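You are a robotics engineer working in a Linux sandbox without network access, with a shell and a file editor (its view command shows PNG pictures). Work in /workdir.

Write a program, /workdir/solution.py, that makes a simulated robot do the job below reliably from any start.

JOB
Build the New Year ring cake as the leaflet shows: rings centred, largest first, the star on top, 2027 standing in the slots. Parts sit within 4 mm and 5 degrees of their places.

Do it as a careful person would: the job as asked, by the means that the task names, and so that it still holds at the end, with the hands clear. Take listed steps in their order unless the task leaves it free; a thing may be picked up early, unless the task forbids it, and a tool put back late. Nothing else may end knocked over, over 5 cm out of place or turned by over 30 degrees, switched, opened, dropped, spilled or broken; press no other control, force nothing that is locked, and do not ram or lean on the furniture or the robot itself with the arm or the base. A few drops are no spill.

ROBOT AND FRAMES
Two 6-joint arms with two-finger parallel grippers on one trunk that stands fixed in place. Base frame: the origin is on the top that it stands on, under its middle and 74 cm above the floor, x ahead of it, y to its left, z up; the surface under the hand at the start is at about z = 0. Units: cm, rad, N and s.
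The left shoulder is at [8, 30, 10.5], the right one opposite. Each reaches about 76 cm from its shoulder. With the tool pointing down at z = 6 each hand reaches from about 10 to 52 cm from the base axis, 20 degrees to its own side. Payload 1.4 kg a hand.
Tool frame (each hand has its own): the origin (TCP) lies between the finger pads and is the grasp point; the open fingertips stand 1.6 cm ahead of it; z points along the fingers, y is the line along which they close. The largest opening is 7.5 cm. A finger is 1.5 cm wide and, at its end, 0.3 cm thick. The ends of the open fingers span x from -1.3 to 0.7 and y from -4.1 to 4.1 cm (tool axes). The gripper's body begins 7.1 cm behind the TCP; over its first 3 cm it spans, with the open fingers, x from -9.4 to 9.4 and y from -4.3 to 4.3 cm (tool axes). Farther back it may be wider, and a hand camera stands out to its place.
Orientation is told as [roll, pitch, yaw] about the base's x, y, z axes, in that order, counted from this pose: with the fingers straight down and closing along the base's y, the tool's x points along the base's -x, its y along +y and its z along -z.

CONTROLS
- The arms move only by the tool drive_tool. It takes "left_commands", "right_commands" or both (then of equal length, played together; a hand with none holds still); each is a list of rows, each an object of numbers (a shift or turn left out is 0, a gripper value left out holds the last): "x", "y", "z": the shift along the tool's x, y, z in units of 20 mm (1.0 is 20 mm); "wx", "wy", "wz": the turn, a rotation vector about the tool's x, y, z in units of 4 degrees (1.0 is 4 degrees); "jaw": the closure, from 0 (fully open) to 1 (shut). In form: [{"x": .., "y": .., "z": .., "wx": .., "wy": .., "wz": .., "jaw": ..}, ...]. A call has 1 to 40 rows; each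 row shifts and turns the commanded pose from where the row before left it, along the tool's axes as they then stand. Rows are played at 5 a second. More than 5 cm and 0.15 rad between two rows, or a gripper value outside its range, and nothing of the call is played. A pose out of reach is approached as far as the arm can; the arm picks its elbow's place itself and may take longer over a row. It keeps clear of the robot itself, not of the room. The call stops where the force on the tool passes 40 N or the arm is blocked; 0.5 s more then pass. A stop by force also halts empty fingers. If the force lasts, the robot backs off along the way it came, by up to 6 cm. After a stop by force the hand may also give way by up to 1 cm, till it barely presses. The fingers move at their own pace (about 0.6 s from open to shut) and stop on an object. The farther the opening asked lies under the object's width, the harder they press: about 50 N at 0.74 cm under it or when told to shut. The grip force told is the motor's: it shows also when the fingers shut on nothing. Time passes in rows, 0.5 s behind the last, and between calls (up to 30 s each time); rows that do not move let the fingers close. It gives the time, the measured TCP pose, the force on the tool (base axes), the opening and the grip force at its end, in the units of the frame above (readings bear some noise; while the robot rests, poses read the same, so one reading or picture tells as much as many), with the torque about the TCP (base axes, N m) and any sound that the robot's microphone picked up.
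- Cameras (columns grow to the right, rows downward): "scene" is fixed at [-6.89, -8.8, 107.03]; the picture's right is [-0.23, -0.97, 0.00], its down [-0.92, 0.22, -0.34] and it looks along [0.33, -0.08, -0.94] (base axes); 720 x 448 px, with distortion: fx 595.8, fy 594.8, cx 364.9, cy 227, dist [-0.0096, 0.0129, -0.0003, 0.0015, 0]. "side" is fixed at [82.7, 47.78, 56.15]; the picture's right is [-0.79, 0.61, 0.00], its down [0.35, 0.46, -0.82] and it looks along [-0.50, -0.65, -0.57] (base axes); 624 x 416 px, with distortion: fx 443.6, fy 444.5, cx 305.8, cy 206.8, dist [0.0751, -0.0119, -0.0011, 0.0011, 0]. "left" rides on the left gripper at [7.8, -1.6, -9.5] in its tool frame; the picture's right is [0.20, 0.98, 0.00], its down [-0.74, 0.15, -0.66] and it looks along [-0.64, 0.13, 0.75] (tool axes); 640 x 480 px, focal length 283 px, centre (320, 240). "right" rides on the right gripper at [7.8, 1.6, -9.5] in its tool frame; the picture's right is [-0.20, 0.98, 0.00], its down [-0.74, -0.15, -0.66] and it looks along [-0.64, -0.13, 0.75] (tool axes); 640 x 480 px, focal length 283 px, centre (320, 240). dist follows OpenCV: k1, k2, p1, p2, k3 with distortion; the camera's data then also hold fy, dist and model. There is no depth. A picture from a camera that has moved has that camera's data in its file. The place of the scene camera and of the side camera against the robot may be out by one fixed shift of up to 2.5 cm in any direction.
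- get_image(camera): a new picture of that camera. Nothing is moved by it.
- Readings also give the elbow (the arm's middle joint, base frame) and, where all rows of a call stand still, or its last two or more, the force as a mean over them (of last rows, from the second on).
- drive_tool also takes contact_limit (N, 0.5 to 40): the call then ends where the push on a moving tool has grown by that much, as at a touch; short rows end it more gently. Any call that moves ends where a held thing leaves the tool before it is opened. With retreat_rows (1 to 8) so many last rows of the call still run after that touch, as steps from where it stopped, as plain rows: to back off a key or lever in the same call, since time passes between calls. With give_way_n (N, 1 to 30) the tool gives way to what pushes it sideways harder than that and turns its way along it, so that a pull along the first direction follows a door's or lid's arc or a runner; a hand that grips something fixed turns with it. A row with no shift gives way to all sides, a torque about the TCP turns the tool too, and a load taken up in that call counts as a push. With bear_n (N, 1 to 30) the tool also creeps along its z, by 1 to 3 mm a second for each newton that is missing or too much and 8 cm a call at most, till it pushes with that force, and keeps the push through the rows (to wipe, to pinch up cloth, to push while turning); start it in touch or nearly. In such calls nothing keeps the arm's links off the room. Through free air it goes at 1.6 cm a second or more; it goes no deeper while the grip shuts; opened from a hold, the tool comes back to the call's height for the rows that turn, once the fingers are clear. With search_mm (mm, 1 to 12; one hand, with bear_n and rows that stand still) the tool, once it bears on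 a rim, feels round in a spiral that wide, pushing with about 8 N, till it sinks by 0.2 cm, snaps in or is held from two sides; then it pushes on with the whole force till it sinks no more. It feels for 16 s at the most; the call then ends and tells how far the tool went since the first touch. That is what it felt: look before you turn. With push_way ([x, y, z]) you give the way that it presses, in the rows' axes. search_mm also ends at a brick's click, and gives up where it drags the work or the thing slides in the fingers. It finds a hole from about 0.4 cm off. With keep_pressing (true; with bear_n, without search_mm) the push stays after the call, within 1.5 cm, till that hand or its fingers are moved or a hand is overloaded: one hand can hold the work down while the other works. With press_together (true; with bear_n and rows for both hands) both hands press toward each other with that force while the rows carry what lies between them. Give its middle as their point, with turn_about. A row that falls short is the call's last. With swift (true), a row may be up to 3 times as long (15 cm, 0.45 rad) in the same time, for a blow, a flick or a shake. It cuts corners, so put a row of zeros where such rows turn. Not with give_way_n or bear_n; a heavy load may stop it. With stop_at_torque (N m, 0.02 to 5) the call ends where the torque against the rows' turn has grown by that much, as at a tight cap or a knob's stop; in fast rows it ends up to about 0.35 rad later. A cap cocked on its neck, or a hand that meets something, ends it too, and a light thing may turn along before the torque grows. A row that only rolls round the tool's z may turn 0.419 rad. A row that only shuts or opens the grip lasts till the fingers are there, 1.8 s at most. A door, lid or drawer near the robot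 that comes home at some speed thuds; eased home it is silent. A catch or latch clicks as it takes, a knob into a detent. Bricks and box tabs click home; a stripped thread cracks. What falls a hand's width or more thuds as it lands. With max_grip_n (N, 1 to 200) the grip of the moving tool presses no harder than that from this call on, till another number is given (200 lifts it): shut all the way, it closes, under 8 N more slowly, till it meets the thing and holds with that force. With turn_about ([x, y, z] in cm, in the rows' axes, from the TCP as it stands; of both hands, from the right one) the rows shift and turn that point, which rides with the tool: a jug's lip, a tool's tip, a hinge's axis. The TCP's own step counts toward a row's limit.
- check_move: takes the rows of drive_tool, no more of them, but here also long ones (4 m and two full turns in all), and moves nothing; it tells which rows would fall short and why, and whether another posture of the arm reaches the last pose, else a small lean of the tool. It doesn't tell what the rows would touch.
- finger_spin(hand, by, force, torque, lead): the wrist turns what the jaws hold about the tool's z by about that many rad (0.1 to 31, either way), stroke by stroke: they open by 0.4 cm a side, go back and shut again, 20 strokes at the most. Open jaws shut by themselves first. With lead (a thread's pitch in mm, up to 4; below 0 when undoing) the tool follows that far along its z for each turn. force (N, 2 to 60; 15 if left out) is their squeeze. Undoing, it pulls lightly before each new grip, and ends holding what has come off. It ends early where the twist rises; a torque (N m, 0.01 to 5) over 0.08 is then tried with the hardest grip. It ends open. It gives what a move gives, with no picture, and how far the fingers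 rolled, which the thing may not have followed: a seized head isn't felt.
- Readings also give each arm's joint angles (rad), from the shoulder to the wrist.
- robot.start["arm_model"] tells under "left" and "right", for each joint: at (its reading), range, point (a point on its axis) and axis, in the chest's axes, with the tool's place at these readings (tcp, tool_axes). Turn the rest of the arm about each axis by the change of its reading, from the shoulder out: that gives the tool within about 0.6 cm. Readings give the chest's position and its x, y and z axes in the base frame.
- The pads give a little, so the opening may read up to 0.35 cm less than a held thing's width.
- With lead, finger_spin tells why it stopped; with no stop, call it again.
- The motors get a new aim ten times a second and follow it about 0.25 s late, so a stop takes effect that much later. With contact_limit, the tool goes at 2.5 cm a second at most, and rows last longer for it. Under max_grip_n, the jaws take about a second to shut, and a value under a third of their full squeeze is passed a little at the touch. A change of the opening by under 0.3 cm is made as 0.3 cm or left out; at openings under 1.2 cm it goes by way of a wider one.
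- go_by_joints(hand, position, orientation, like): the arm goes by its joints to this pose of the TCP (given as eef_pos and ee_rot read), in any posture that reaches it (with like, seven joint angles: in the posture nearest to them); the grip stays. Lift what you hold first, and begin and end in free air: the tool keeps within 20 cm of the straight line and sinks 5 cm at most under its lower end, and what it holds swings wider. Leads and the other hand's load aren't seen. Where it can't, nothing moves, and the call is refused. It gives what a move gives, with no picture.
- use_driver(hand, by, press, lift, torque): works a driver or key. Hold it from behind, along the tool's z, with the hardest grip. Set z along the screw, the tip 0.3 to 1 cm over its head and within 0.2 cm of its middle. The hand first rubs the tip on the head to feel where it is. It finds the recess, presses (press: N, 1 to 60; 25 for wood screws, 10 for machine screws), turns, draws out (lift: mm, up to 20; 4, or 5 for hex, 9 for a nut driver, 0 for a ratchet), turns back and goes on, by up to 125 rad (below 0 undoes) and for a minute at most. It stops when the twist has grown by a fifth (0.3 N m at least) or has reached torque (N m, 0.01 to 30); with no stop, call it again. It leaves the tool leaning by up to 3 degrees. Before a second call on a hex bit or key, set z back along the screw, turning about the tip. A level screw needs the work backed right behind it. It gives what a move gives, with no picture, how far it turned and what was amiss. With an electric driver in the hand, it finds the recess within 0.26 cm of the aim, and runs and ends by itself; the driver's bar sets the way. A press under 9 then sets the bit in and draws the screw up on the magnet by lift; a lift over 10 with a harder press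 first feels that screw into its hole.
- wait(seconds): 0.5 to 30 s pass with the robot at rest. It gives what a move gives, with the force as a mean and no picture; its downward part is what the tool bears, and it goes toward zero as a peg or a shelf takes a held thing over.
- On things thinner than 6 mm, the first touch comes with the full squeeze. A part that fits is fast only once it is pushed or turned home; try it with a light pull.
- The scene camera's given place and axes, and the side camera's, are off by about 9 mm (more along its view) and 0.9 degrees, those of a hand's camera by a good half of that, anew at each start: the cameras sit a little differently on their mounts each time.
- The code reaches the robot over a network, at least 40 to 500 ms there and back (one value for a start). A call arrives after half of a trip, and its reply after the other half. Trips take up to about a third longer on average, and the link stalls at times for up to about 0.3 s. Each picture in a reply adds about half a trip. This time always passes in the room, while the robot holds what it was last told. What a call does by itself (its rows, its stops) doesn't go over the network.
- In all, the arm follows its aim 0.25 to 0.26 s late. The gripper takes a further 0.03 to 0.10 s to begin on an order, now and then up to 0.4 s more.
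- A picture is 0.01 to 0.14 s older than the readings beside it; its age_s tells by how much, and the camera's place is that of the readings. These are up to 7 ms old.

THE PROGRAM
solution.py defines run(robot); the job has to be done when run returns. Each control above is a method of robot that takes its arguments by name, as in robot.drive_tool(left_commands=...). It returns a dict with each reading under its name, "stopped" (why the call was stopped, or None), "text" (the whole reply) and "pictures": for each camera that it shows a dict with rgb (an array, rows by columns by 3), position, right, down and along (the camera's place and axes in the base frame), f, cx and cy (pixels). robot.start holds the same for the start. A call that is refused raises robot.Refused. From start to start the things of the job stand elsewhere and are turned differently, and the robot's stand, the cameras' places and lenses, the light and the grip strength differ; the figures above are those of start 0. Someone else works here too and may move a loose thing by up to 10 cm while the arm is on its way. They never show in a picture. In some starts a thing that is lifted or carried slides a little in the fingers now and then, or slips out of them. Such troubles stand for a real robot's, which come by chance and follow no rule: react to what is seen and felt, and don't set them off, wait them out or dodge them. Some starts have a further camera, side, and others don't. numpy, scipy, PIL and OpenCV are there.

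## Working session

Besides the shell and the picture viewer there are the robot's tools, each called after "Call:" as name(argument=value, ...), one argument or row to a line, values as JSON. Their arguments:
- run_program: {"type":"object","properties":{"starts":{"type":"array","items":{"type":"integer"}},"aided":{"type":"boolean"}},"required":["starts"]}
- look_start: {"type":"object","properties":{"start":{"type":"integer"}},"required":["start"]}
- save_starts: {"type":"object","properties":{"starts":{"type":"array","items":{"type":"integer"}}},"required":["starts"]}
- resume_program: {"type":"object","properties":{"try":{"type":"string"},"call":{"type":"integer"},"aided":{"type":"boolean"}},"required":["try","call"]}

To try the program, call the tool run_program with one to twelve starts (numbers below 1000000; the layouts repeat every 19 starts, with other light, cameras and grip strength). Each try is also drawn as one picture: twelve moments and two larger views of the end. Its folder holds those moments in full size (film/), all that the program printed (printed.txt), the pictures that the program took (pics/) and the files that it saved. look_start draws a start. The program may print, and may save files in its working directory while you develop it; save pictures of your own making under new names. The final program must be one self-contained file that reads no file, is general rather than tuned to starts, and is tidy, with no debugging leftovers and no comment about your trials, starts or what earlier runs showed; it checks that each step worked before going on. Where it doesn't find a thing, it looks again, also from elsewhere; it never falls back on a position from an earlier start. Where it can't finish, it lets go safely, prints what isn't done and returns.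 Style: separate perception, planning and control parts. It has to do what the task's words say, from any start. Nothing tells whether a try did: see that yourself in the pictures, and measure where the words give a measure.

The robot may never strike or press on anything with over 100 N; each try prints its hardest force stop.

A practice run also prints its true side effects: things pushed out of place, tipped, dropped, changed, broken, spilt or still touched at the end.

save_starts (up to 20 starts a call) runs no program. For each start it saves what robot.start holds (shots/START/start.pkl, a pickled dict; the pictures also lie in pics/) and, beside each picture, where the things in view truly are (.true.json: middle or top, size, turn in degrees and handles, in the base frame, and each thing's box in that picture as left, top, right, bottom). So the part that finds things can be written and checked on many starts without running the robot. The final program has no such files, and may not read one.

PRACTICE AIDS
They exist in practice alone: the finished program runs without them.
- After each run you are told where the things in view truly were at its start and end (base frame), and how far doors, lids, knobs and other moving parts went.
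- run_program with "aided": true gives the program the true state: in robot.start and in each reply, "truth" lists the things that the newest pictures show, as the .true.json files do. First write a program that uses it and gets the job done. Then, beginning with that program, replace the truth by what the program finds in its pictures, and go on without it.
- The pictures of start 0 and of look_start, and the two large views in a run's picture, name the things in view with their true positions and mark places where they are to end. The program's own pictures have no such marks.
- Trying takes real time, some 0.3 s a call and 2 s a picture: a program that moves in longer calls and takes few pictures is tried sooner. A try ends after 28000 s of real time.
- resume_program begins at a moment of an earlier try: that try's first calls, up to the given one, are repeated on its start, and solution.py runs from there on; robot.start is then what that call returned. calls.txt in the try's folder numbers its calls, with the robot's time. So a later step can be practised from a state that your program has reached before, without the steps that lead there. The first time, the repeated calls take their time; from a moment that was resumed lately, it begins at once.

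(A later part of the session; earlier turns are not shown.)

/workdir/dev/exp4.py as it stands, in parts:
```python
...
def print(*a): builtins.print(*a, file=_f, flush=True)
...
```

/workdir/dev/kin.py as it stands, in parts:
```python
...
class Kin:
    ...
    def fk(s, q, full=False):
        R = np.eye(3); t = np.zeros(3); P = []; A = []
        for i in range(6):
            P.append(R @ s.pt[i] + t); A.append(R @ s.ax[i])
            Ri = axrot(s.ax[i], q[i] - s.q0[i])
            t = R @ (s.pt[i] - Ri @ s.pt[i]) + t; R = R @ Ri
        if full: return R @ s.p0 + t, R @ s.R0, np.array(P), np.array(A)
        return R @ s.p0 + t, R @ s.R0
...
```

View /workdir/v/a.png

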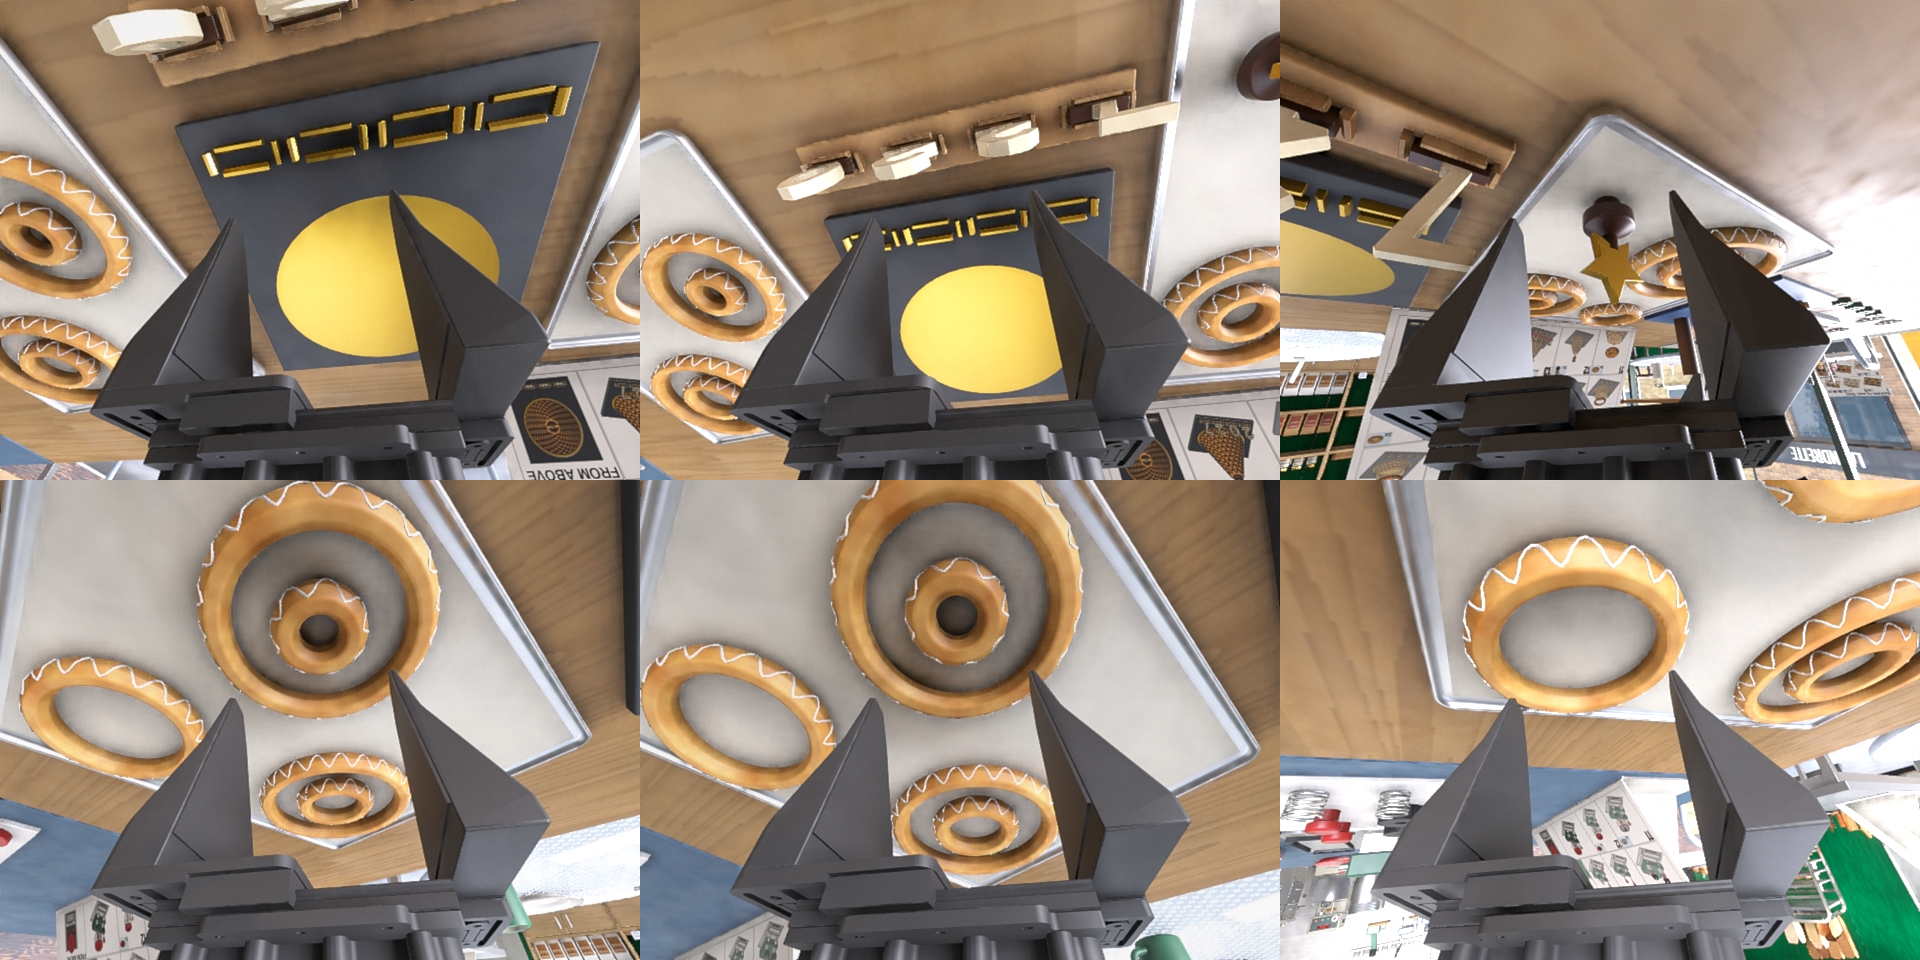

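```bash
cd /workdir/dev; cat exp4.py | head -60; python3 -c "
from kin import *
np.set_printoptions(precision=4,suppress=True,linewidth=170)
for s in (0,2,7):
  d=pickle.load(open(f'../shots/{s}/start.pkl','rb'))
  for side in ('right','left'):
    k=Kin(d,side)
    if s==0 and side=='right': print(d['arm_model'][side])
    p,R,P,A=k.fk(np.zeros(6),True)
    print(s,side,p,R.ravel(),'\n',P.ravel())
    if s==0: print(A.ravel(),k.lo,k.hi)
print([k for k in d if k not in('pictures','arm_model','text')])
"
```

```text
import builtins
_f = open('trace.txt', 'w')
def print(*a): builtins.print(*a, file=_f, flush=True)
def run(robot):
    log = []
    a = Arm(robot, 'right', log)
    rng = np.random.default_rng(2)
    def jgo(qs, tag, **kw):
        rows = []
        for q in qs:
            p, R = a.k.fk(q); rows += a.rows(a.cp, a.cR, p, R, 4.5); a.cp, a.cR = p, R
        o = a.drive(rows, **kw)
        log.append(dict(tag=tag, qs=np.array(qs), o=o, q=a.k.ik(a.p, a.R, qs[-1])[0]))
    for p, r in (([42, -24, 12], (0, -.3, .3)), ([25, -22, 13], (0, 0, 1.4))):
        a.go(p, rpy(*r)); q0 = a.k.ik(a.cp, a.cR)[0]; q = q0.copy()
        jgo([q], 'rest')
        for i in range(45):
            q1 = q + rng.normal(0, .008, 6) - .15 * (q - q0); jgo([(q + q1) / 2, q1], 'walk'); q = q1
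        for i in range(15):
            q1 = q0 + rng.normal(0, .04, 6); jgo([q + (q1 - q) * u for u in (.3, .6, .82, .94, 1)], 'big'); q = q1
        for i in range(3): jgo([q], 'rest')
        d = np.array([4, 12, 10, 10, 10, 8]) * 1e-3
        for i in range(10):
            q1 = q0 + rng.normal(0, .02, 6); jgo([q1] + [q1 + d * u for u in (2.4, -2.1, 1.8, -1.55, 1.3, -1.1, .9, -.7, 0)], 'dither'); q = q1
    o = robot.go_by_joints(hand='right', position=[35, -25, 14], orientation=[0, 0, 0]); print(o['text'])
    o = robot.check_move(right_commands=[{'x': -10.0}, {'x': -10.0}]); print(o['text'], list(o))
    pickle.dump(dict(log=log, start=robot.start), open('log.pkl', 'wb'))
{'at': [0.00908, 0.45326, 0.0, 1.28945, 1.42017, 1.56015, 0.00541], 'range': [[-2.58309, 3.01942], [-1.53589, 2.05949], [0.0, 0.0], [0.03491, 3.05433], [-1.53589, 1.53589], [0.03491, 3.10669], [-2.05949, 2.05949]], 'point': [[6.0, -30.0, -4.09], [8.0, -29.98, 0.0], [8.0, -29.98, 0.0], [19.56, -29.87, 23.74], [44.73, -29.64, 25.46], [48.52, -29.61, 17.97], [44.49, -29.61, 14.53]], 'axis': [[0.0, 0.0, 1.0], [-0.0091, 1.0, 0.0], [0.0, 0.0, 0.0], [-0.0091, 1.0, 0.0], [-0.0091, 1.0, 0.0], [-0.9997, -0.0091, 0.0214], [-0.0214, 0.0105, -0.9997]], 'slides': [False, False, False, False, False, False, False], 'tcp': [39.81, -29.49, 1.53], 'tool_axes': [[-0.9998, -0.0037, 0.0214], [-0.0035, 0.9999, 0.0106], [-0.0214, 0.0105, -0.9997]]}
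0 right [  6.4028 -13.3732  68.8191] [ 1.     -0.0001 -0.0001  0.0001 -0.0001  1.     -0.0001 -1.     -0.0001] 
 [  6.     -30.       6.41     8.0001 -29.9982  10.5      7.9976 -29.9934  36.9052   1.997  -29.9925  61.4109  -1.9517 -29.9971  68.8186   2.0035 -26.4714  68.819 ]
[ 0.      0.      1.     -0.      1.      0.     -0.      1.     -0.     -0.      1.     -0.      1.      0.     -0.0001 -0.0001  1.     -0.    ] [-2.5831 -1.5359  0.0349 -1.5359  0.0349 -2.0595] [3.0194 2.0595 3.0543 1.5359 3.1067 2.0595]
0 left [ 6.3981 13.3686 68.8005] [ 1.     -0.0001  0.0001  0.0001 -0.     -1.      0.0001  1.     -0.    ] 
 [ 6.     30.      6.41    8.0001 29.9957 10.5     8.0028 29.9935 36.9017  1.996  29.9995 61.3996 -1.9482 29.9992 68.7999  1.9983 26.4684 68.8029]
[ 0.      0.     -1.     -0.0001  1.      0.     -0.0001  1.      0.     -0.0001  1.      0.     -1.     -0.0001 -0.0001 -0.0001  1.      0.    ] [-2.5831 -1.5359  0.0349 -1.5359  0.0349 -2.0595] [3.0194 2.0595 3.0543 1.5359 3.1067 2.0595]
2 right [  6.3847 -13.3744  68.8047] [ 1.      0.0002  0.0001 -0.0001  0.0001  1.      0.0002 -1.      0.0001] 
 [  6.     -30.       6.41     8.0001 -29.9943  10.5      7.9949 -29.9959  36.9015   1.9865 -29.994   61.4041  -1.9612 -30.      68.8073   1.9845 -26.4679  68.8091]
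2 left [ 6.4083 13.3673 68.802 ] [ 1.      0.0001 -0.     -0.     -0.0001 -1.     -0.0001  1.     -0.0001] 
 [ 6.     30.      6.41    8.0001 29.9978 10.5     8.0053 29.9986 36.9046  2.005  30.0021 61.4001 -1.9497 29.9965 68.8004  2.0056 26.4658 68.8056]
7 right [  6.405  -13.3772  68.8019] [ 1. -0.  0. -0. -0.  1. -0. -1. -0.] 
 [  6.     -30.       6.41     8.0001 -29.9988  10.5      7.9991 -29.9984  36.9088   2.0054 -29.9946  61.4008  -1.9524 -30.0002  68.8036   1.9992 -26.4704  68.8047]
7 left [ 6.3923 13.3688 68.8099] [ 1.      0.     -0.0001 -0.0001 -0.     -1.     -0.      1.     -0.    ] 
 [ 6.     30.      6.41    8.0001 30.0002 10.5     7.9965 29.9943 36.904   1.9932 30.0018 61.4059 -1.9533 30.002  68.8067  1.999  26.4721 68.8062]
['stopped', 'time', 'left_eef_pos', 'left_ee_rot', 'left_ft_force', 'left_torque', 'left_gripper_width', 'left_grip_force', 'left_joint angles', 'left_elbow', 'right_eef_pos', 'right_ee_rot', 'right_ft_force', 'right_torque', 'right_gripper_width', 'right_grip_force', 'right_joint angles', 'right_elbow', 'chest position', 'chest axes']
```

```bash
mkdir -p /workdir/src && cd /workdir/src && cat > 10_geometry.py <<'EOF'
"""Builds the New Year ring cake: ten rings, largest first, the star, then 2027.

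Lengths are in cm and angles in rad. A pose is a 4 x 4 matrix; most functions also take
stacks of poses. The file has five parts: geometry, models, perception, planning, control.
"""
import itertools
from dataclasses import dataclass, field
from functools import cached_property

import cv2
import numpy as np
from scipy.optimize import least_squares
from scipy.spatial import ConvexHull
from scipy.spatial.transform import Rotation

# ======================================================================================
# Geometry
# ======================================================================================

UP = np.array([0.0, 0.0, 1.0])
FINGERS_DOWN = np.diag([-1.0, 1.0, -1.0, 1.0])


def shift(x=0.0, y=0.0, z=0.0):
    x, y, z = np.broadcast_arrays(x, y, z)
    pose = np.tile(np.eye(4), x.shape + (1, 1))
    pose[..., :3, 3] = np.stack([x, y, z], -1)
    return pose


def turn(axis, angle):
    """The pose turned about the x, y or z axis."""
    i, j = {"x": (1, 2), "y": (2, 0), "z": (0, 1)}[axis]
    pose = np.tile(np.eye(4), np.shape(angle) + (1, 1))
    pose[..., i, i] = pose[..., j, j] = np.cos(angle)
    pose[..., j, i] = np.sin(angle)
    pose[..., i, j] = -np.sin(angle)
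    return pose


def upright(x, y, z=0.0, yaw=0.0):
    return shift(x, y, z) @ turn("z", yaw)


def from_step(step):
    """The pose for six numbers: a shift and a rotation vector."""
    step = np.array(step, float)
    pose = shift(step[..., 0], step[..., 1], step[..., 2])
    turned = Rotation.from_rotvec(step[..., 3:].reshape(-1, 3)).as_matrix()
    pose[..., :3, :3] = turned.reshape(step.shape[:-1] + (3, 3))
    return pose


def to_step(pose):
    vector = Rotation.from_matrix(pose[..., :3, :3].reshape(-1, 3, 3)).as_rotvec()
    return np.concatenate([pose[..., :3, 3], vector.reshape(pose.shape[:-2] + (3,))], -1)


def inverse(pose):
    result = np.zeros_like(pose)
    result[..., :3, :3] = np.swapaxes(pose[..., :3, :3], -1, -2)
    result[..., :3, 3:] = -result[..., :3, :3] @ pose[..., :3, 3:]
    result[..., 3, 3] = 1.0
    return result


def apply(pose, points):
    """One point or a list of points, taken from the pose's frame to the outer one."""
    points = np.asarray(points, float)
    if points.ndim == 1:
        return pose[..., :3, :3] @ points + pose[..., :3, 3]
    return points @ np.swapaxes(pose[..., :3, :3], -1, -2) + pose[..., None, :3, 3]


def origin(pose):
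    return pose[..., :3, 3]


def yaw_of(pose):
    return np.arctan2(pose[..., 1, 0], pose[..., 0, 0])


def tilt_of(pose):
    return np.arccos(np.clip(pose[..., 2, 2], -1.0, 1.0))


def levelled(pose, z):
    return upright(pose[0, 3], pose[1, 3], z, yaw_of(pose))


def length(vectors):
    return np.linalg.norm(vectors, axis=-1)


def unit(vectors):
    return vectors / (length(vectors)[..., None] + 1e-12)


def wrap(angle):
    return (angle + np.pi) % (2 * np.pi) - np.pi


def circle(count):
    angle = np.linspace(0, 2 * np.pi, count, endpoint=False)
    return np.stack([np.cos(angle), np.sin(angle), 0 * angle], -1)


def grid(*axes):
    """All combinations of the given values, one array for each axis."""
    return [values.ravel() for values in np.meshgrid(*axes, indexing="ij")]


def span(half, step):
    count = int(np.ceil(half / step - 1e-9))
    return np.arange(-count, count + 1) * step


def between(start, goal, shares):
    """Poses on the straight way from start to goal."""
    return start @ from_step(np.outer(shares, to_step(inverse(start) @ goal)))


EOF
cat > 20_arm_model.py <<'EOF'
# ======================================================================================
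# Models: the arm and its hand
# ======================================================================================

SHOULDER = (2.0, 10.5)
UPPER_ARM = 26.4
FOREARM = np.hypot(6.0, 24.5)
FOREARM_CRANK = np.arctan2(6.0, 24.5)
WRIST_LINK = 7.4
WRIST_TO_TOOL = turn("x", -np.pi / 2) @ shift(4.4, 0.0, 16.63)
JOINT_LOW = np.array([-2.58, -1.536, 0.035, -1.536, 0.035, -2.059])
JOINT_HIGH = np.array([2.58, 2.059, 3.054, 1.536, 3.107, 2.059])
FULL_OPENING = 7.5

# Corners of one finger in the tool frame; y counts from its pad.
FINGER = {
    "tip": (0.45, 0.07, 1.74), "nail": (0.60, 0.30, 1.66), "knee": (0.68, 0.75, -1.18),
    "shoulder": (0.68, 2.66, -5.70), "heel": (-0.65, -0.03, 1.37), "back": (-5.02, 0.22, -3.65),
    "root": (0.68, 0.0, -5.70), "far root": (-8.6, 0.0, -5.70), "far shoulder": (-8.6, 2.0, -5.70),
}


def nominal_mount(side):
    """The pose of a hand's camera in its tool frame."""
    sign = 1.0 if side == "right" else -1.0
    mount = shift(7.8, 1.6 * sign, -9.45)
    mount[:3, :3] = Rotation.from_matrix([[-0.2028 * sign, -0.7382, -0.6433],
                                          [0.9792, -0.1530 * sign, -0.1332 * sign],
                                          [0.0, -0.6570, 0.7539]]).as_matrix()
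    return mount


def link_frames(joints):
    """The frames of the six joints and of the tool, from the arm's foot."""
    q = np.moveaxis(np.asarray(joints, float), -1, 0)
    steps = [turn("z", q[0]),
             shift(SHOULDER[0], 0, SHOULDER[1]) @ turn("y", q[1]),
             shift(z=UPPER_ARM) @ turn("y", q[2] - FOREARM_CRANK),
             shift(z=FOREARM) @ turn("y", q[3] + FOREARM_CRANK),
             shift(z=WRIST_LINK) @ turn("x", q[4]),
             turn("y", q[5]),
             WRIST_TO_TOOL]
    return list(itertools.accumulate(steps, np.matmul))


def forward(joints):
    return link_frames(joints)[-1]


def backward(tool):
    """The joint angles for a tool pose (elbow up); NaN where it is out of reach."""
    wrist = tool @ inverse(WRIST_TO_TOOL)
    x, y, z = np.moveaxis(origin(wrist), -1, 0)
    azimuth = np.arctan2(y, x)
    axes = turn("z", -azimuth) @ wrist
    pitch = np.arctan2(axes[..., 0, 1], axes[..., 2, 1]) % (2 * np.pi)
    swing = np.arccos(np.clip(axes[..., 1, 1], -1, 1))
    roll = np.arctan2(axes[..., 1, 0], -axes[..., 1, 2])
    out = np.hypot(x, y) - SHOULDER[0] - WRIST_LINK * np.sin(pitch)
    up = z - SHOULDER[1] - WRIST_LINK * np.cos(pitch)
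    cosine = (out ** 2 + up ** 2 - UPPER_ARM ** 2 - FOREARM ** 2) / (2 * UPPER_ARM * FOREARM)
    bend = np.arccos(np.where(np.abs(cosine) < 1, cosine, np.nan))
    lift = np.arctan2(out, up) - np.arctan2(FOREARM * np.sin(bend),
                                            UPPER_ARM + FOREARM * np.cos(bend))
    elbow = bend + FOREARM_CRANK
    return np.stack([azimuth, lift, elbow, pitch - lift - elbow, swing, roll], -1)


def joint_margin(joints):
    """How far (rad) a posture is from a joint's stop or from the stretched elbow."""
    low = JOINT_LOW + np.array([0, 0, FOREARM_CRANK + 0.25, 0, 0.3, 0])
    high = JOINT_HIGH - np.array([0, 0, 0.15, 0, 0.3, 0])
    margin = np.minimum(joints - low, high - joints).min(-1)
    return np.where(np.isnan(margin), -1.0, margin)


def gravity_torques(joints):
    """The torque (N m) that the arm's own weight puts on each joint."""
    frames = link_frames(joints)
    places = [origin(frame) for frame in frames]
    weights = [(1, 13.7, (places[1] + places[2]) / 2), (2, 9.8, (places[2] + places[3]) / 2),
               (3, 3.9, places[4]), (5, 7.8, apply(frames[6], (-3.0, 0.0, -11.0)))]
    torques = np.zeros(np.shape(joints))
    for joint, axis in enumerate((2, 1, 1, 1, 0, 1)):
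        moment = sum(np.cross(centre - places[joint], -UP) * weight / 100
                     for link, weight, centre in weights if link >= joint)
        torques[..., joint] = (moment * frames[joint][..., :3, axis]).sum(-1)
    return torques


class Calibration:
    """Maps an arm's joint readings to where its tool and camera truly are.

    The unknowns are the foot's place, joint offsets, sag and play under gravity, and the
    camera's mount. They are fitted to camera poses that were measured on the cake board.
    """

    SPREAD = np.r_[[2.0] * 2, [0.05] * 6, [0.004] * 6, [0.006] * 6, [0.03] * 3, [0.003] * 3]

    def __init__(self, foot, mount):
        self.foot = foot
        self.seen_mount = mount
        self.values = np.zeros(len(self.SPREAD))
        self.sightings = []

    def _parts(self, values=None):
        values = self.values if values is None else values
        return np.split(values, [2, 8, 14, 20])

    def _error(self, torques, values=None):
        _, offset, sag, play, _ = self._parts(values)
        return offset + sag * torques + play * np.tanh(torques / 0.05)

    def base(self, values=None):
        return self.foot @ shift(*self._parts(values)[0])

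    def mount(self, values=None):
        return self.seen_mount @ from_step(self._parts(values)[4])

    def true_joints(self, readings):
        return readings + self._error(gravity_torques(readings))

    def readings(self, true_joints):
        readings = true_joints - self._parts()[1]
        return true_joints - self._error(gravity_torques(readings))

    def tool(self, readings):
        return self.base() @ forward(self.true_joints(readings))

    def camera(self, readings):
        return self.tool(readings) @ self.mount()

    def learn(self, readings, camera, landmark, covariance):
        """Adds a measured camera pose; the covariance is that of the landmark's pose."""
        covariance = covariance + np.diag([0.03] * 3 + [0.001] * 3) ** 2
        weight = np.linalg.cholesky(np.linalg.inv(covariance)).T
        self.sightings.append((readings, gravity_torques(readings), camera, landmark, weight))
        self.fit()

    def fit(self):
        readings, torques, cameras, landmarks, weights = map(np.array, zip(*self.sightings))
        measured = inverse(landmarks) @ cameras

        def misfit(values):
            tools = self.base(values) @ forward(readings + self._error(torques, values))
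            steps = to_step(measured @ inverse(tools @ self.mount(values)) @ landmarks)
            return np.r_[(weights @ steps[..., None]).ravel(), values / self.SPREAD]

        self.values = least_squares(misfit, self.values, x_scale=self.SPREAD, loss="soft_l1",
                                    f_scale=2.0, max_nfev=15).x


EOF
cat > /workdir/dev/build.sh <<'EOF'
#!/bin/bash
# build.sh [extra.py]
cd /workdir; cat src/[0-9]*.py > dev/lib.py; cat dev/lib.py $@ > solution.py; python3 -m py_compile solution.py
EOF
chmod +x /workdir/dev/build.sh; cat /workdir/src/[0-9]*.py > /workdir/dev/lib.py; cd /workdir/dev; python3 -c "
from lib import *
import pickle
np.set_printoptions(precision=4,suppress=True,linewidth=170)
D=pickle.load(open('../runs/004_start3/log.pkl','rb'))
for e in D['log'][::6]:
    s=e['side'];o=e['read'];T=shift(*o[s+'_eef_pos']);T[:3,:3]=Rotation.from_euler('xyz',o[s+'_ee_rot']).as_matrix();T=T@FINGERS_DOWN
    foot=shift(6,30 if s=='left' else -30)
    q=backward(inverse(foot)@T);r=np.array(o[s+'_joint angles'])[[0,1,3,4,5,6]]
    if s=='left': r=r*[-1,1,1,1,-1,-1]+[0,0,0,0,np.pi,0]
    print(s,q-r,np.abs(foot@forward(q)-T).max().round(6),gravity_torques(q))
print(o)
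"
```

```text
left [ 0.0004  0.0007 -0.0028  0.0017  0.0013  0.0019] 0.0 [ 0.     10.1733  4.4016  0.4756 -0.1005 -0.0165]
left [-0.001  -0.0018  0.0039 -0.0024 -0.0012 -0.0001] 0.0 [ 0.     10.177   4.668   0.6357 -0.0108  0.0159]
left [ 0.0008  0.001   0.0003 -0.0008  0.0004 -0.0001] 0.0 [0.     8.8569 4.6865 0.5366 0.014  0.0217]
left [-0.0007  0.     -0.0008  0.0006  0.      0.0021] 0.0 [0.     9.1013 4.4008 0.4921 0.0828 0.0149]
right [ 0.0005 -0.0011  0.0014 -0.0013  0.0007 -0.0007] 0.0 [ 0.      6.7565  4.1068 -0.0732 -0.1267  0.0044]
right [-0.0002  0.0014 -0.0001 -0.0005  0.0005 -0.0014] 0.0 [ 0.      5.9479  4.5388  0.3544  0.0448 -0.0187]
right [ 0.0004 -0.0008 -0.0003 -0.001  -0.0008  0.0001] 0.0 [ 0.      5.296   4.4135  0.2372 -0.0856  0.0186]
right [ 0.0003  0.0005 -0.0005 -0.0002  0.0003 -0.0005] 0.0 [ 0.      4.7181  4.5345  0.3481  0.0416 -0.0033]
right [-0.0008 -0.0003 -0.0001 -0.0003  0.0006 -0.0006] 0.0 [0.     5.6594 4.4029 0.2178 0.1507 0.0243]
right [ 0.     -0.0004  0.0001  0.0013 -0.      0.0017] 0.0 [ 0.      5.652   4.3519  0.1711 -0.1165  0.0146]
{'stopped': None, 'text': "time: 102.2\nleft_eef_pos: [30.23, 30.22, 16.96]\nleft_ee_rot: [0.005, -0.305, 0.002]\nleft_ft_force: [1.3, -0.5, 1.6]\nleft_mean force: [1.49, -0.57, 0.55]\nleft_torque: [0.11, -0.04, 0.04]\nleft_gripper_width: 7.47\nleft_grip_force: 0.1\nleft_joint angles: [-0.007, -0.209, 0.0, 1.827, 1.22, 1.574, -0.005]\nleft_elbow: [2.5, 29.99, 36.29]\nright_eef_pos: [40.15, -21.55, 14.15]\nright_ee_rot: [-0.134, 0.016, 1.923]\nright_ft_force: [1.1, 1.0, 0.4]\nright_mean force: [1.49, 1.29, 0.05]\nright_torque: [-0.04, -0.01, -0.02]\nright_gripper_width: 1.49\nright_grip_force: 0.1\nright_joint angles: [0.377, 0.175, 0.0, 1.581, 1.251, 1.59, -1.55]\nright_elbow: [12.1, -27.61, 36.51]\nright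 joints allow a turn about the tool's z of: [3.84, -0.349]\nchest position: [-0.0, -0.02, 10.5]\nchest axes: [[1.0, 0.0, 0.0], [0.0, 1.0, 0.0], [0.0, 0.0, 1.0]]", 'time': 102.2, 'left_eef_pos': [30.23, 30.22, 16.96], 'left_ee_rot': [0.005, -0.305, 0.002], 'left_ft_force': [1.3, -0.5, 1.6], 'left_mean force': [1.49, -0.57, 0.55], 'left_torque': [0.11, -0.04, 0.04], 'left_gripper_width': 7.47, 'left_grip_force': 0.1, 'left_joint angles': [-0.007, -0.209, 0.0, 1.827, 1.22, 1.574, -0.005], 'left_elbow': [2.5, 29.99, 36.29], 'right_eef_pos': [40.15, -21.55, 14.15], 'right_ee_rot': [-0.134, 0.016, 1.923], 'right_ft_force': [1.1, 1.0, 0.4], 'right_mean force': [1.49, 1.29, 0.05], 'right_torque': [-0.04, -0.01, -0.02], 'right_gripper_width': 1.49, 'right_grip_force': 0.1, 'right_joint angles': [0.377, 0.175, 0.0, 1.581, 1.251, 1.59, -1.55], 'right_elbow': [12.1, -27.61, 36.51], "right joints allow a turn about the tool's z of": [3.84, -0.349], 'chest position': [-0.0, -0.02, 10.5], 'chest axes': [[1.0, 0.0, 0.0], [0.0, 1.0, 0.0], [0.0, 0.0, 1.0]], 'truth': [{'name': 'slate cake board', 'centre': [41.5, -21.0, 1.0], 'size': [22.0, 25.0, 1.9], 'yaw': -90.0, 'tilt': 0, 'foot_top_z': [0.0, 1.9]}, {'name': 'almond ring', 'centre': [29.1, 13.2, 1.1], 'size': [16.0, 16.0, 1.4], 'yaw': -90.0, 'tilt': 0, 'foot_top_z': [0.4, 1.8]}, {'name': 'almond ring', 'centre': [46.2, -58.1, 1.1], 'size': [14.8, 14.8, 1.4], 'yaw': -83.0, 'tilt': 0, 'foot_top_z': [0.4, 1.8]}, {'name': 'almond ring', 'centre': [45.5, 1.8, 1.1], 'size': [13.6, 13.6, 1.4], 'yaw': -90.0, 'tilt': 0, 'foot_top_z': [0.4, 1.8]}, {'name': 'almond ring', 'centre': [31.3, -47.4, 1.1], 'size': [12.4, 12.4, 1.4], 'yaw': -83.0, 'tilt': 0, 'foot_top_z': [0.4, 1.8]}, {'name': 'almond ring', 'centre': [27.6, -62.7, 1.1], 'size': [11.2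, 11.2, 1.4], 'yaw': -83.0, 'tilt': 0, 'foot_top_z': [0.4, 1.8]}, {'name': 'almond ring', 'centre': [48.4, 16.6, 1.1], 'size': [10.0, 10.0, 1.4], 'yaw': -90.0, 'tilt': 0, 'foot_top_z': [0.4, 1.8]}, {'name': 'almond ring', 'centre': [29.1, 13.2, 1.1], 'size': [8.8, 8.8, 1.4], 'yaw': -90.0, 'tilt': 0, 'foot_top_z': [0.4, 1.8]}, {'name': 'almond ring', 'centre': [46.2, -58.1, 1.1], 'size': [7.6, 7.6, 1.4], 'yaw': -83.0, 'tilt': 0, 'foot_top_z': [0.4, 1.8]}, {'name': 'almond ring', 'centre': [45.5, 1.8, 1.1], 'size': [6.4, 6.4, 1.4], 'yaw': -90.0, 'tilt': 0, 'foot_top_z': [0.4, 1.8]}, {'name': 'almond ring', 'centre': [31.3, -47.4, 1.1], 'size': [5.2, 5.2, 1.4], 'yaw': -83.0, 'tilt': 0, 'foot_top_z': [0.4, 1.8]}, {'name': 'chocolate star topper', 'centre': [25.5, -1.8, 3.9], 'size': [4.4, 3.4, 6.9], 'yaw': -90.0, 'tilt': 0, 'foot_top_z': [0.4, 7.3]}, {'name': 'chocolate figure two', 'centre': [19.0, -19.9, 3.7], 'size': [3.5, 0.8, 5.8], 'yaw': -77.0, 'tilt': 0, 'foot_top_z': [0.8, 6.6]}, {'name': 'chocolate figure zero', 'centre': [21.7, -31.6, 3.7], 'size': [3.4, 0.8, 5.9], 'yaw': -77.0, 'tilt': 0, 'foot_top_z': [0.8, 6.7]}, {'name': 'chocolate figure two', 'centre': [20.4, -25.7, 3.7], 'size': [3.5, 0.8, 5.8], 'yaw': -77.0, 'tilt': 0, 'foot_top_z': [0.8, 6.6]}, {'name': 'chocolate figure seven', 'centre': [17.7, -14.1, 3.7], 'size': [3.5, 0.8, 5.8], 'yaw': -77.0, 'tilt': 0, 'foot_top_z': [0.8, 6.6]}], 'pictures': {}}
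```

```bash
cd /workdir/src && cat > 40_view.py <<'EOF'
# ======================================================================================
# Perception: pictures and the fitting of outlines
# ======================================================================================


def blurred(image, sigma=0.7):
    return cv2.GaussianBlur(image.astype(np.float32), (0, 0), sigma)


class View:
    """A picture, its camera's pose in the world and the pixels that the hand hides."""

    def __init__(self, picture, pose):
        self.rgb = picture["rgb"].astype(np.float32)
        self.pose = pose
        self.focal = np.array([picture["f"], picture.get("fy", picture["f"])])
        self.centre = np.array([picture["cx"], picture["cy"]]) - 0.5
        self.distortion = picture.get("dist", [0.0, 0.0])
        self.hidden = np.zeros(self.rgb.shape[:2], np.uint8)

    @property
    def eye(self):
        return origin(self.pose)

    @cached_property
    def warmth(self):
        """Red against blue, free of shading: high on cake and gold, low on slate and trays."""
        red, blue = self.rgb[..., 0], self.rgb[..., 2]
        return blurred((red - blue) / (red + blue + 20))

    @cached_property
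    def glow(self):
        """Red less blue in linear light, in which a blurred edge keeps its place."""
        linear = (self.rgb / 255) ** 2.2
        return blurred(linear[..., 0] - linear[..., 2])

    @cached_property
    def brightness(self):
        return blurred(self.rgb.max(2) / 255, 0.6)

    def pixels(self, points):
        local = apply(inverse(self.pose), points)
        flat = local[..., :2] / np.maximum(local[..., 2:], 0.5)
        if self.distortion[0]:
            square = np.minimum((flat ** 2).sum(-1, keepdims=True), 1.5)
            flat = flat * (1 + self.distortion[0] * square + self.distortion[1] * square ** 2)
        return flat * self.focal + self.centre

    def nearest(self, image, pixels):
        rows, columns = self.hidden.shape
        return image[np.clip(pixels[..., 1] + 0.5, 0, rows - 1).astype(int),
                     np.clip(pixels[..., 0] + 0.5, 0, columns - 1).astype(int)]

    def sample(self, image, pixels):
        return cv2.remap(image, pixels.astype(np.float32), None, cv2.INTER_LINEAR,
                         borderMode=cv2.BORDER_REPLICATE)

    def shows(self, pixels):
        inside = ((pixels > 3) & (pixels < np.array(self.hidden.shape[::-1]) - 4)).all(-1)
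        return inside & (self.nearest(self.hidden, pixels) == 0)

    def hide(self, points, border=3):
        """Marks the pixels that a convex body with these corners covers."""
        hull = cv2.convexHull(np.clip(self.pixels(points), -3000, 3000).round().astype(np.int32))
        cv2.fillPoly(self.hidden, [hull], 1)
        cv2.polylines(self.hidden, [hull], True, 1, 2 * border + 1)

    def hide_hand(self, tool, opening):
        for sign, names in itertools.product((-1, 1), (
                ("tip", "nail", "knee", "heel", "back"),
                ("knee", "shoulder", "back", "root", "far root", "far shoulder"))):
            corners = np.array([FINGER[name] for name in names])
            self.hide(apply(tool, (corners + (0, opening / 2, 0)) * (1, sign, 1)))
        self.hide(apply(tool, np.stack(grid((-8.8, 0.0), (-6.5, 6.5), (-12.0, -5.4)), -1)))


@dataclass
class Outline:
    """Points on a thing's edges, the edges' directions, and the way to the higher value."""

    points: np.ndarray
    along: np.ndarray
    inward: np.ndarray

    @staticmethod
    def line(start, end, inward, count, trim=0.1):
        start, end = np.array(start, float), np.array(end, float)
        shares = trim + (1 - 2 * trim) * (np.arange(count) + 0.5) / count
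        return Outline(start + np.outer(shares, end - start),
                       np.tile(unit(end - start), (count, 1)), np.tile(inward, (count, 1)))

    @staticmethod
    def join(pieces):
        return Outline(*(np.vstack([getattr(piece, name) for piece in pieces])
                         for name in ("points", "along", "inward")))

    def __getitem__(self, chosen):
        return Outline(self.points[chosen], self.along[chosen], self.inward[chosen])

    def seen_in(self, view, pose):
        """The pixels of the points, and unit normals there that point inward."""
        pixels = view.pixels(apply(pose, self.points))
        along = unit(view.pixels(apply(pose, self.points + 0.01 * self.along)) - pixels)
        inward = view.pixels(apply(pose, self.points + 0.01 * self.inward)) - pixels
        normals = along[:, ::-1] * (1, -1)
        return pixels, normals * np.sign((normals * inward).sum(1))[:, None]


@dataclass
class Fit:
    """A measured pose, and how many of the outline's visible points bear it out."""

    pose: np.ndarray
    covariance: np.ndarray = None
    count: int = 0
    share: float = 0.0


def find_steps(view, image, pixels, normals, reach):
    """The offset and size of the steepest rise of the image along each normal."""
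    offsets = np.arange(-reach - 2, reach + 2.01, 0.5)
    profile = view.sample(image, pixels[:, None] + normals[:, None] * offsets[:, None])
    return find_peaks(profile[:, 4:] - profile[:, :-4], offsets[2:-2])


def find_peaks(values, offsets):
    best = values.argmax(1)
    inner = np.clip(best, 1, len(offsets) - 2)
    before, peak, after = (values[np.arange(len(best)), inner + k] for k in (-1, 0, 1))
    fraction = 0.5 * (before - after) / np.minimum(before - 2 * peak + after, -1e-9)
    return offsets[inner] + 0.5 * np.clip(fraction, -1, 1), np.where(best == inner, peak, 0.0)


def fit_outline(view, model, pose, spread, reaches, prior=None):
    """Moves a model till its outline lies on the picture's edges.

    spread is the uncertainty of the prior pose in the model's own six directions; reaches
    are the distances (px) within which edges are sought, round by round.
    """
    prior = pose if prior is None else prior
    stiffness = np.diag(np.asarray(spread, float) ** -2)
    for reach in reaches:
        outline = model.outline(apply(inverse(pose), view.eye))
        outline = outline[view.shows(view.pixels(apply(pose, outline.points)))]
        if len(outline.points) < 8:
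            return Fit(pose)
        pixels, normals = outline.seen_in(view, pose)
        offsets, found = model.edges(view, outline, pixels, normals, reach)
        targets = pixels + normals * offsets[:, None]
        scale = max(model.roughness, reach / 5)
        for _ in range(4):
            pixels = view.pixels(apply(pose, outline.points))
            moved = view.pixels(apply(pose, outline.points + 0.01 * np.eye(3)[:, None]))
            slope = ((moved - pixels) * normals).sum(-1).T / 0.01
            slope = np.hstack([slope, np.cross(outline.points, slope)])
            error = ((targets - pixels) * normals).sum(1)
            weights = found / (1 + (error / scale) ** 2) / (2 * scale) ** 2
            information = slope.T @ (slope * weights[:, None])
            pull = slope.T @ (error * weights) + stiffness @ to_step(inverse(pose) @ prior)
            pose = pose @ from_step(np.linalg.solve(information + stiffness, pull))
    agreeing = found & (np.abs(error) < 2 * model.roughness)
    return Fit(pose, np.linalg.inv(information + stiffness), agreeing.sum(), agreeing.mean())


def contrast(view, image, outline, poses, depth):
    """For each pose, the mean rise of the image across the outline."""
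    inner, outer = (view.pixels(apply(poses, outline.points + sign * depth * outline.inward))
                    for sign in (1, -1))
    shown = view.shows(inner) & view.shows(outer)
    rise = (view.nearest(image, inner) - view.nearest(image, outer)) * shown
    return rise.sum(-1) / np.maximum(shown.sum(-1), 0.5 * shown.shape[-1])


EOF
cat > 42_board.py <<'EOF'
# ======================================================================================
# Perception: the fingers and the board
# ======================================================================================


class FingerModel:
    """The silhouettes of both open fingers in the tool frame."""

    roughness = 0.4
    EDGES = (("tip", "nail", 2, (0, 0, 1)), ("nail", "knee", 8, (0, 1, 0)),
             ("knee", "shoulder", 16, (0, 1, 0)), ("tip", "heel", 5, (0, -1, 0)),
             ("heel", "back", 16, (0, -1, 0)))

    def __init__(self, opening):
        self.opening = opening

    def outline(self, eye):
        pieces = []
        for sign, (start, end, count, outward) in itertools.product((-1, 1), self.EDGES):
            ends = (np.array([FINGER[start], FINGER[end]]) + (0, self.opening / 2, 0))
            pieces.append(Outline.line(*ends * (1, sign, 1), np.multiply(outward, (1, sign, 1)),
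                                       count))
        return Outline.join(pieces)

    def edges(self, view, outline, pixels, normals, reach):
        offsets, size = find_steps(view, view.brightness, pixels, normals, reach)
        return offsets, size > 0.05


def measure_mount(pictures, side, opening):
    """The camera's pose in the tool frame, from the fingers as it sees them in every picture."""
    blend = dict(pictures[0], rgb=np.mean([picture["rgb"] for picture in pictures], 0))
    view = View(blend, nominal_mount(side))
    model = FingerModel(opening)
    shifts = shift(*grid(span(1.8, 0.15), span(1.8, 0.15), span(1.8, 0.3)))
    scores = contrast(view, np.minimum(view.brightness, 0.55), model.outline(None), shifts, 0.15)
    fit = fit_outline(view, model, shifts[scores.argmax()], [1.0] * 3 + [0.008] * 3,
                      (6, 4, 3, 2, 2), prior=np.eye(4))
    return inverse(fit.pose) @ view.pose, fit.share


class BoardModel:
    """The slate board with its gold disc; x points from the slots to the disc."""

    roughness = 0.35

    def outline(self, eye):
        radial = circle(120)
        pieces = [Outline(radial * DISC_RADIUS + (DISC_AHEAD, 0, BOARD_TOP),
                          np.cross(UP, radial), -radial)]
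        for outward in circle(4):
            middle = outward * (*BOARD_HALF, 0)
            half = np.cross(UP, outward) * (*BOARD_HALF, 0)
            if (eye - middle) @ outward < 0:
                middle = middle + BOARD_TOP * UP
            pieces.append(Outline.line(middle - half, middle + half, outward, 40, 0.02))
        return Outline.join(pieces)

    def edges(self, view, outline, pixels, normals, reach):
        image, least = (view.glow, 0.025) if reach < 5 else (view.warmth, 0.05)
        offsets, size = find_steps(view, image, pixels, normals, reach)
        return offsets, size > least


def measure_board(view, guess, doubt):
    """The board's pose as this view has it, sought within doubt (cm) of the guess."""
    model = BoardModel()
    if doubt > 1.0:
        poses = guess @ upright(*grid(span(doubt, 0.8), span(doubt, 0.8), span(doubt / 3, 1.5),
                                      span(doubt / 50, 0.06)))
        outline = model.outline(apply(inverse(guess), view.eye))[::4]
        guess = poses[contrast(view, view.warmth, outline, poses, 0.7).argmax()]
    return fit_outline(view, model, guess, [3.0] * 3 + [0.1] * 3, (16, 12, 8, 4, 3, 2))


EOF
cat > 30_parts.py <<'EOF'
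# ======================================================================================
# Models: the cake
# ======================================================================================

BOARD_HALF = (12.5, 11.0)
BOARD_TOP = 1.0
DISC_RADIUS = 8.7
DISC_AHEAD = 2.5
TRAY_TOP = 0.4
RING_RADII = [8.0 - 0.6 * level for level in range(10)]
RING_WALL = 1.6
RING_HEIGHT = 1.4


EOF
cat > 70_arm.py <<'EOF'
# ======================================================================================
# Control: one arm
# ======================================================================================


class Arm:
    """Moves one arm to true tool poses, leading each joint by what its friction takes."""

    FRICTION = np.array([0.005, 0.012, 0.0085, 0.009, 0.0095, 0.006])
    PRESLIDE = np.array([0.0032, 0.001, 0.0005, 0.0015, 0.003, 0.0015])

    def __init__(self, robot, side):
        self.robot = robot
        self.side = side
        self.foot = shift(*robot.start["arm_model"][side]["point"][0][:2])
        self.calibration = Calibration(self.foot, nominal_mount(side))
        self.lead_up, self.lead_down = self.FRICTION.copy(), -self.FRICTION
        self.note(robot.start)
        self.aim = self.readings

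    def note(self, reply):
        pose = shift(*reply[f"{self.side}_eef_pos"])
        pose[:3, :3] = Rotation.from_euler("xyz", reply[f"{self.side}_ee_rot"]).as_matrix()
        self.readings = backward(inverse(self.foot) @ pose @ FINGERS_DOWN)
        self.opening = reply[f"{self.side}_gripper_width"]

    @property
    def tool(self):
        return self.calibration.tool(self.readings)

    @property
    def joints(self):
        return self.calibration.true_joints(self.readings)

    def solve(self, tools):
        return backward(inverse(self.calibration.base()) @ tools)

    def anchor(self, readings):
        """Gives the arm an absolute aim, from which later rows count."""
        pose = self.foot @ forward(readings) @ FINGERS_DOWN
        angles = Rotation.from_matrix(pose[:3, :3]).as_euler("xyz")
        self.note(self.robot.go_by_joints(hand=self.side, position=origin(pose).tolist(),
                                          orientation=angles.tolist()))
        self.aim = readings

    def play(self, rows, **options):
        for first in range(0, len(rows), 40):
            reply = self.robot.drive_tool(**{f"{self.side}_commands": rows[first:first + 40]},
                                          **options)
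            self.note(reply)
            if reply["stopped"]:
                self.anchor(self.readings)
                raise Trouble(f"the {self.side} arm was stopped: {reply['stopped']}")

    def follow(self, path, opening=None):
        """Runs through true joint angles, one row for each."""
        wanted = self.calibration.readings(np.asarray(path))
        steps = np.diff([self.readings, *wanted], axis=0)
        lead, aims = self.aim - self.readings, [self.aim]
        for readings, step in zip(wanted, steps):
            full = np.where(step > 0, self.lead_up, self.lead_down)
            lead = full + (lead - full) * np.exp(-np.abs(step) / self.PRESLIDE)
            aims.append(readings + lead)
        poses = forward(aims)
        moves = to_step(inverse(poses[:-1]) @ poses[1:]) / np.repeat([2.0, np.radians(4)], 3)
        rows = [dict(zip(("x", "y", "z", "wx", "wy", "wz"), move.tolist())) for move in moves]
        if opening is not None:
            rows[0]["jaw"] = float(np.clip(1 - opening / FULL_OPENING, 0, 1))
        self.aim = aims[-1]
        self.play(rows)
        return steps[-3:].sum(0)

    def travel(self, corners, opening=None, speed=3.0, learn=True):
        """Goes through postures on straight lines in joint space, easing in and out."""
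        corners = np.array([self.joints, *corners])
        dense = np.vstack([np.linspace(a, b, 20, endpoint=False)
                           for a, b in zip(corners, corners[1:])] + [corners[-1:]])
        poses = forward(dense)
        moves = to_step(inverse(poses[:-1]) @ poses[1:])
        way = np.r_[0, np.cumsum(np.maximum(length(moves[:, :3]), 32 * length(moves[:, 3:])))]
        count = int(np.ceil(way[-1] / speed)) + 3
        pace = np.minimum(1, np.minimum((np.arange(count) + 1) / 2,
                                        0.14 * (count - np.arange(count)) ** 1.5))
        marks = np.cumsum(pace) / pace.sum() * way[-1]
        path = np.stack([np.interp(marks, way, column) for column in dense.T], -1)
        last = self.follow(path, opening)
        if learn:
            lead = self.aim - self.readings
            slid = np.abs(last) > 3 * self.PRESLIDE + 0.002
            self.lead_up = np.where(slid & (last > 0), 0.4 * self.lead_up + 0.6 * lead, self.lead_up)
            self.lead_down = np.where(slid & (last < 0), 0.4 * self.lead_down + 0.6 * lead,
                                      self.lead_down)

    def line(self, tool, opening=None, speed=1.5, learn=True):
        """Goes straight to a tool pose."""
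        corners = self.solve(between(self.tool, tool, np.linspace(0, 1, 5)[1:]))
        if joint_margin(corners).min() < -0.2:
            raise Trouble(f"the {self.side} arm cannot reach")
        self.travel(corners, opening, speed, learn)

    def settle(self, tool, tolerance=0.08, tries=4):
        """Works the joints to where the tool is within tolerance (cm) of the pose."""
        for _ in range(tries):
            error = to_step(inverse(tool) @ self.tool)
            if length(error[:3]) < tolerance and length(error[3:]) < 0.015:
                break
            now, goal = self.joints, self.solve(tool)
            goal = np.where(np.abs(goal - now) > 0.0008, goal, now)
            self.follow([(now + goal) / 2, goal])

    def set_opening(self, opening, **options):
        jaw = float(np.clip(1 - opening / FULL_OPENING, 0, 1))
        self.play([{"jaw": jaw}], **options)

    def picture(self):
        return self.robot.get_image(camera=self.side)["pictures"][self.side]

    def look(self):
        view = View(self.picture(), self.calibration.camera(self.readings))
        view.hide_hand(self.tool, self.opening)
        return view


class Trouble(Exception):
    """A step did not go as it should."""


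EOF
cd /workdir; cat src/[0-9]*.py > dev/lib.py; cd dev; cat > b1.py <<'EOF'
from lib import *
import lib,pickle,time
np.set_printoptions(precision=2,suppress=True,linewidth=170)
def rd(o,s):
    T=shift(*o[s+'_eef_pos']);T[:3,:3]=Rotation.from_euler('xyz',o[s+'_ee_rot']).as_matrix()
    return backward(inverse(shift(6,30 if s=='left' else -30))@T@FINGERS_DOWN)
for top in (1.0,0.9):
 lib.BOARD_TOP=top
 for run in ['004_start2','004_start3','004_start11']:
  D=pickle.load(open(f'../runs/{run}/log.pkl','rb'))
  B=[t for t in D['start']['truth'] if 'board' in t['name']][0]
  Tb=upright(*B['centre'][:2],0,np.radians(B['yaw']+90))
  for s in ('left','right'):
    t0=time.time()
    L=[e for e in D['log'] if e['side']==s and e['tag']!='jaw'][::2]
    M,sh=measure_mount([e['pic'] for e in L],s,7.5)
    c=Calibration(shift(6,30 if s=='left' else -30),M);F=[]
    for e in L:
        q=rd(e['read'],s);v=View(e['pic'],c.camera(q));v.hide_hand(c.tool(q),7.5)
        f=measure_board(v,Tb,7 if len(c.sightings)<1 else 3)
        F.append((int(f.count),round(float(f.share),2)))
        if f.share>.55 and f.count>70: c.learn(q,Tb@inverse(f.pose)@v.pose,Tb,f.covariance)
    E=np.array([10*(apply(T,[0,0,13.])-apply(c.camera(q),[0,0,13.])) for q,_,T,_,_ in c.sightings])
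    print(run,s,'%.1fs'%(time.time()-t0),round(sh,2),origin(M),[f[1] for f in F],np.sqrt((E**2).mean(0)),'\n    ',c.values[:2],np.degrees(c.values[2:8]),c.values[20:23])
EOF
python3 b1.py
```

```text
004_start2 left 0.7s 0.99 [ 8.16 -1.4  -9.98] [0.99, 0.98, 1.0, 0.97, 0.99, 1.0, 0.95] [1.03 0.43 0.46] 
     [-0.27 -0.35] [ 0.73 -0.69  0.71 -0.57  0.61  0.6 ] [-0.    0.    0.01]
004_start2 right 1.1s 0.98 [ 8.31  2.41 -9.59] [0.98, 1.0, 0.99, 1.0, 1.0, 0.93, 0.95, 0.95, 0.92, 0.99, 0.99, 0.95, 0.97, 0.98, 0.99] [0.58 0.63 0.55] 
     [-1.31  0.17] [ 0.29 -0.62 -0.94 -2.93  1.57 -1.45] [ 0.02  0.01 -0.  ]
004_start3 left 0.8s 0.99 [ 7.51 -1.07 -9.41] [0.85, 0.96, 0.91, 1.0, 1.0, 0.96, 1.0] [0.6  0.66 0.75] 
     [ 0.22 -0.33] [ 0.4   1.81  3.3   2.71 -2.26 -0.33] [-0.   -0.02 -0.02]
004_start3 right 1.2s 0.98 [ 7.86  1.43 -9.64] [0.94, 0.96, 0.97, 0.96, 0.99, 0.99, 1.0, 1.0, 1.0, 1.0, 0.99, 0.98, 0.99, 1.0, 0.94] [0.5  0.86 0.39] 
     [ 0.6 -0.1] [0.32 0.19 1.04 0.73 1.12 1.03] [ 0.02 -0.01 -0.03]
004_start11 left 0.8s 0.99 [  8.19  -1.35 -10.06] [0.99, 0.92, 0.9, 0.97, 0.96, 0.95, 0.94] [0.44 0.62 0.45] 
     [-0.52 -0.31] [ 0.04 -0.83  1.38 -1.79 -0.65  2.36] [-0.01  0.02  0.01]
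004_start11 right 1.3s 0.99 [  8.61   1.73 -10.49] [0.99, 0.98, 0.98, 0.99, 0.98, 0.88, 0.92, 0.85, 0.85, 0.98, 0.88, 0.84, 0.91, 0.97, 0.83] [0.83 1.24 1.01] 
     [0.31 0.61] [-0.71 -0.72  0.78  1.16  0.81 -1.3 ] [ 0.03 -0.    0.02]
004_start2 left 0.7s 0.99 [ 8.16 -1.4  -9.98] [0.99, 0.98, 0.99, 0.96, 0.99, 1.0, 0.95] [1.05 0.4  0.43] 
     [-0.26 -0.31] [ 0.69 -0.63  1.07 -0.81  0.59  0.57] [-0.01  0.    0.02]
004_start2 right 1.2s 0.98 [ 8.31  2.41 -9.59] [0.98, 1.0, 0.99, 1.0, 1.0, 0.94, 0.95, 0.94, 0.92, 0.99, 0.99, 0.95, 0.97, 0.98, 0.99] [0.63 0.66 0.58] 
     [-1.34  0.16] [ 0.27 -0.51 -0.67 -3.11  1.58 -1.45] [0.02 0.   0.  ]
004_start3 left 0.8s 0.99 [ 7.51 -1.07 -9.41] [0.85, 0.96, 0.92, 1.0, 1.0, 0.96, 1.0] [0.62 0.72 0.72] 
     [ 0.2  -0.28] [ 0.37  2.05  3.38  2.58 -2.29 -0.36] [-0.   -0.02 -0.01]
004_start3 right 1.3s 0.98 [ 7.86  1.43 -9.64] [0.94, 0.96, 0.97, 0.95, 0.99, 0.99, 1.0, 1.0, 1.0, 1.0, 0.99, 0.97, 0.98, 1.0, 0.94] [0.52 0.83 0.43] 
     [ 0.6  -0.06] [0.28 0.09 1.48 0.49 1.13 1.  ] [ 0.02 -0.01 -0.02]
004_start11 left 0.8s 0.99 [  8.19  -1.35 -10.06] [0.99, 0.92, 0.9, 0.97, 0.95, 0.95, 0.93] [0.47 0.63 0.45] 
     [-0.54 -0.3 ] [ 0.06 -0.77  1.63 -2.   -0.65  2.36] [-0.01  0.01  0.01]
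004_start11 right 1.2s 0.99 [  8.61   1.73 -10.49] [0.99, 0.98, 0.98, 0.99, 0.99, 0.88, 0.92, 0.86, 0.85, 0.97, 0.89, 0.84, 0.91, 0.97, 0.83] [0.85 1.33 1.03] 
     [0.21 0.61] [-0.78 -0.45  0.86  1.03  0.82 -1.37] [ 0.03 -0.    0.03]
```

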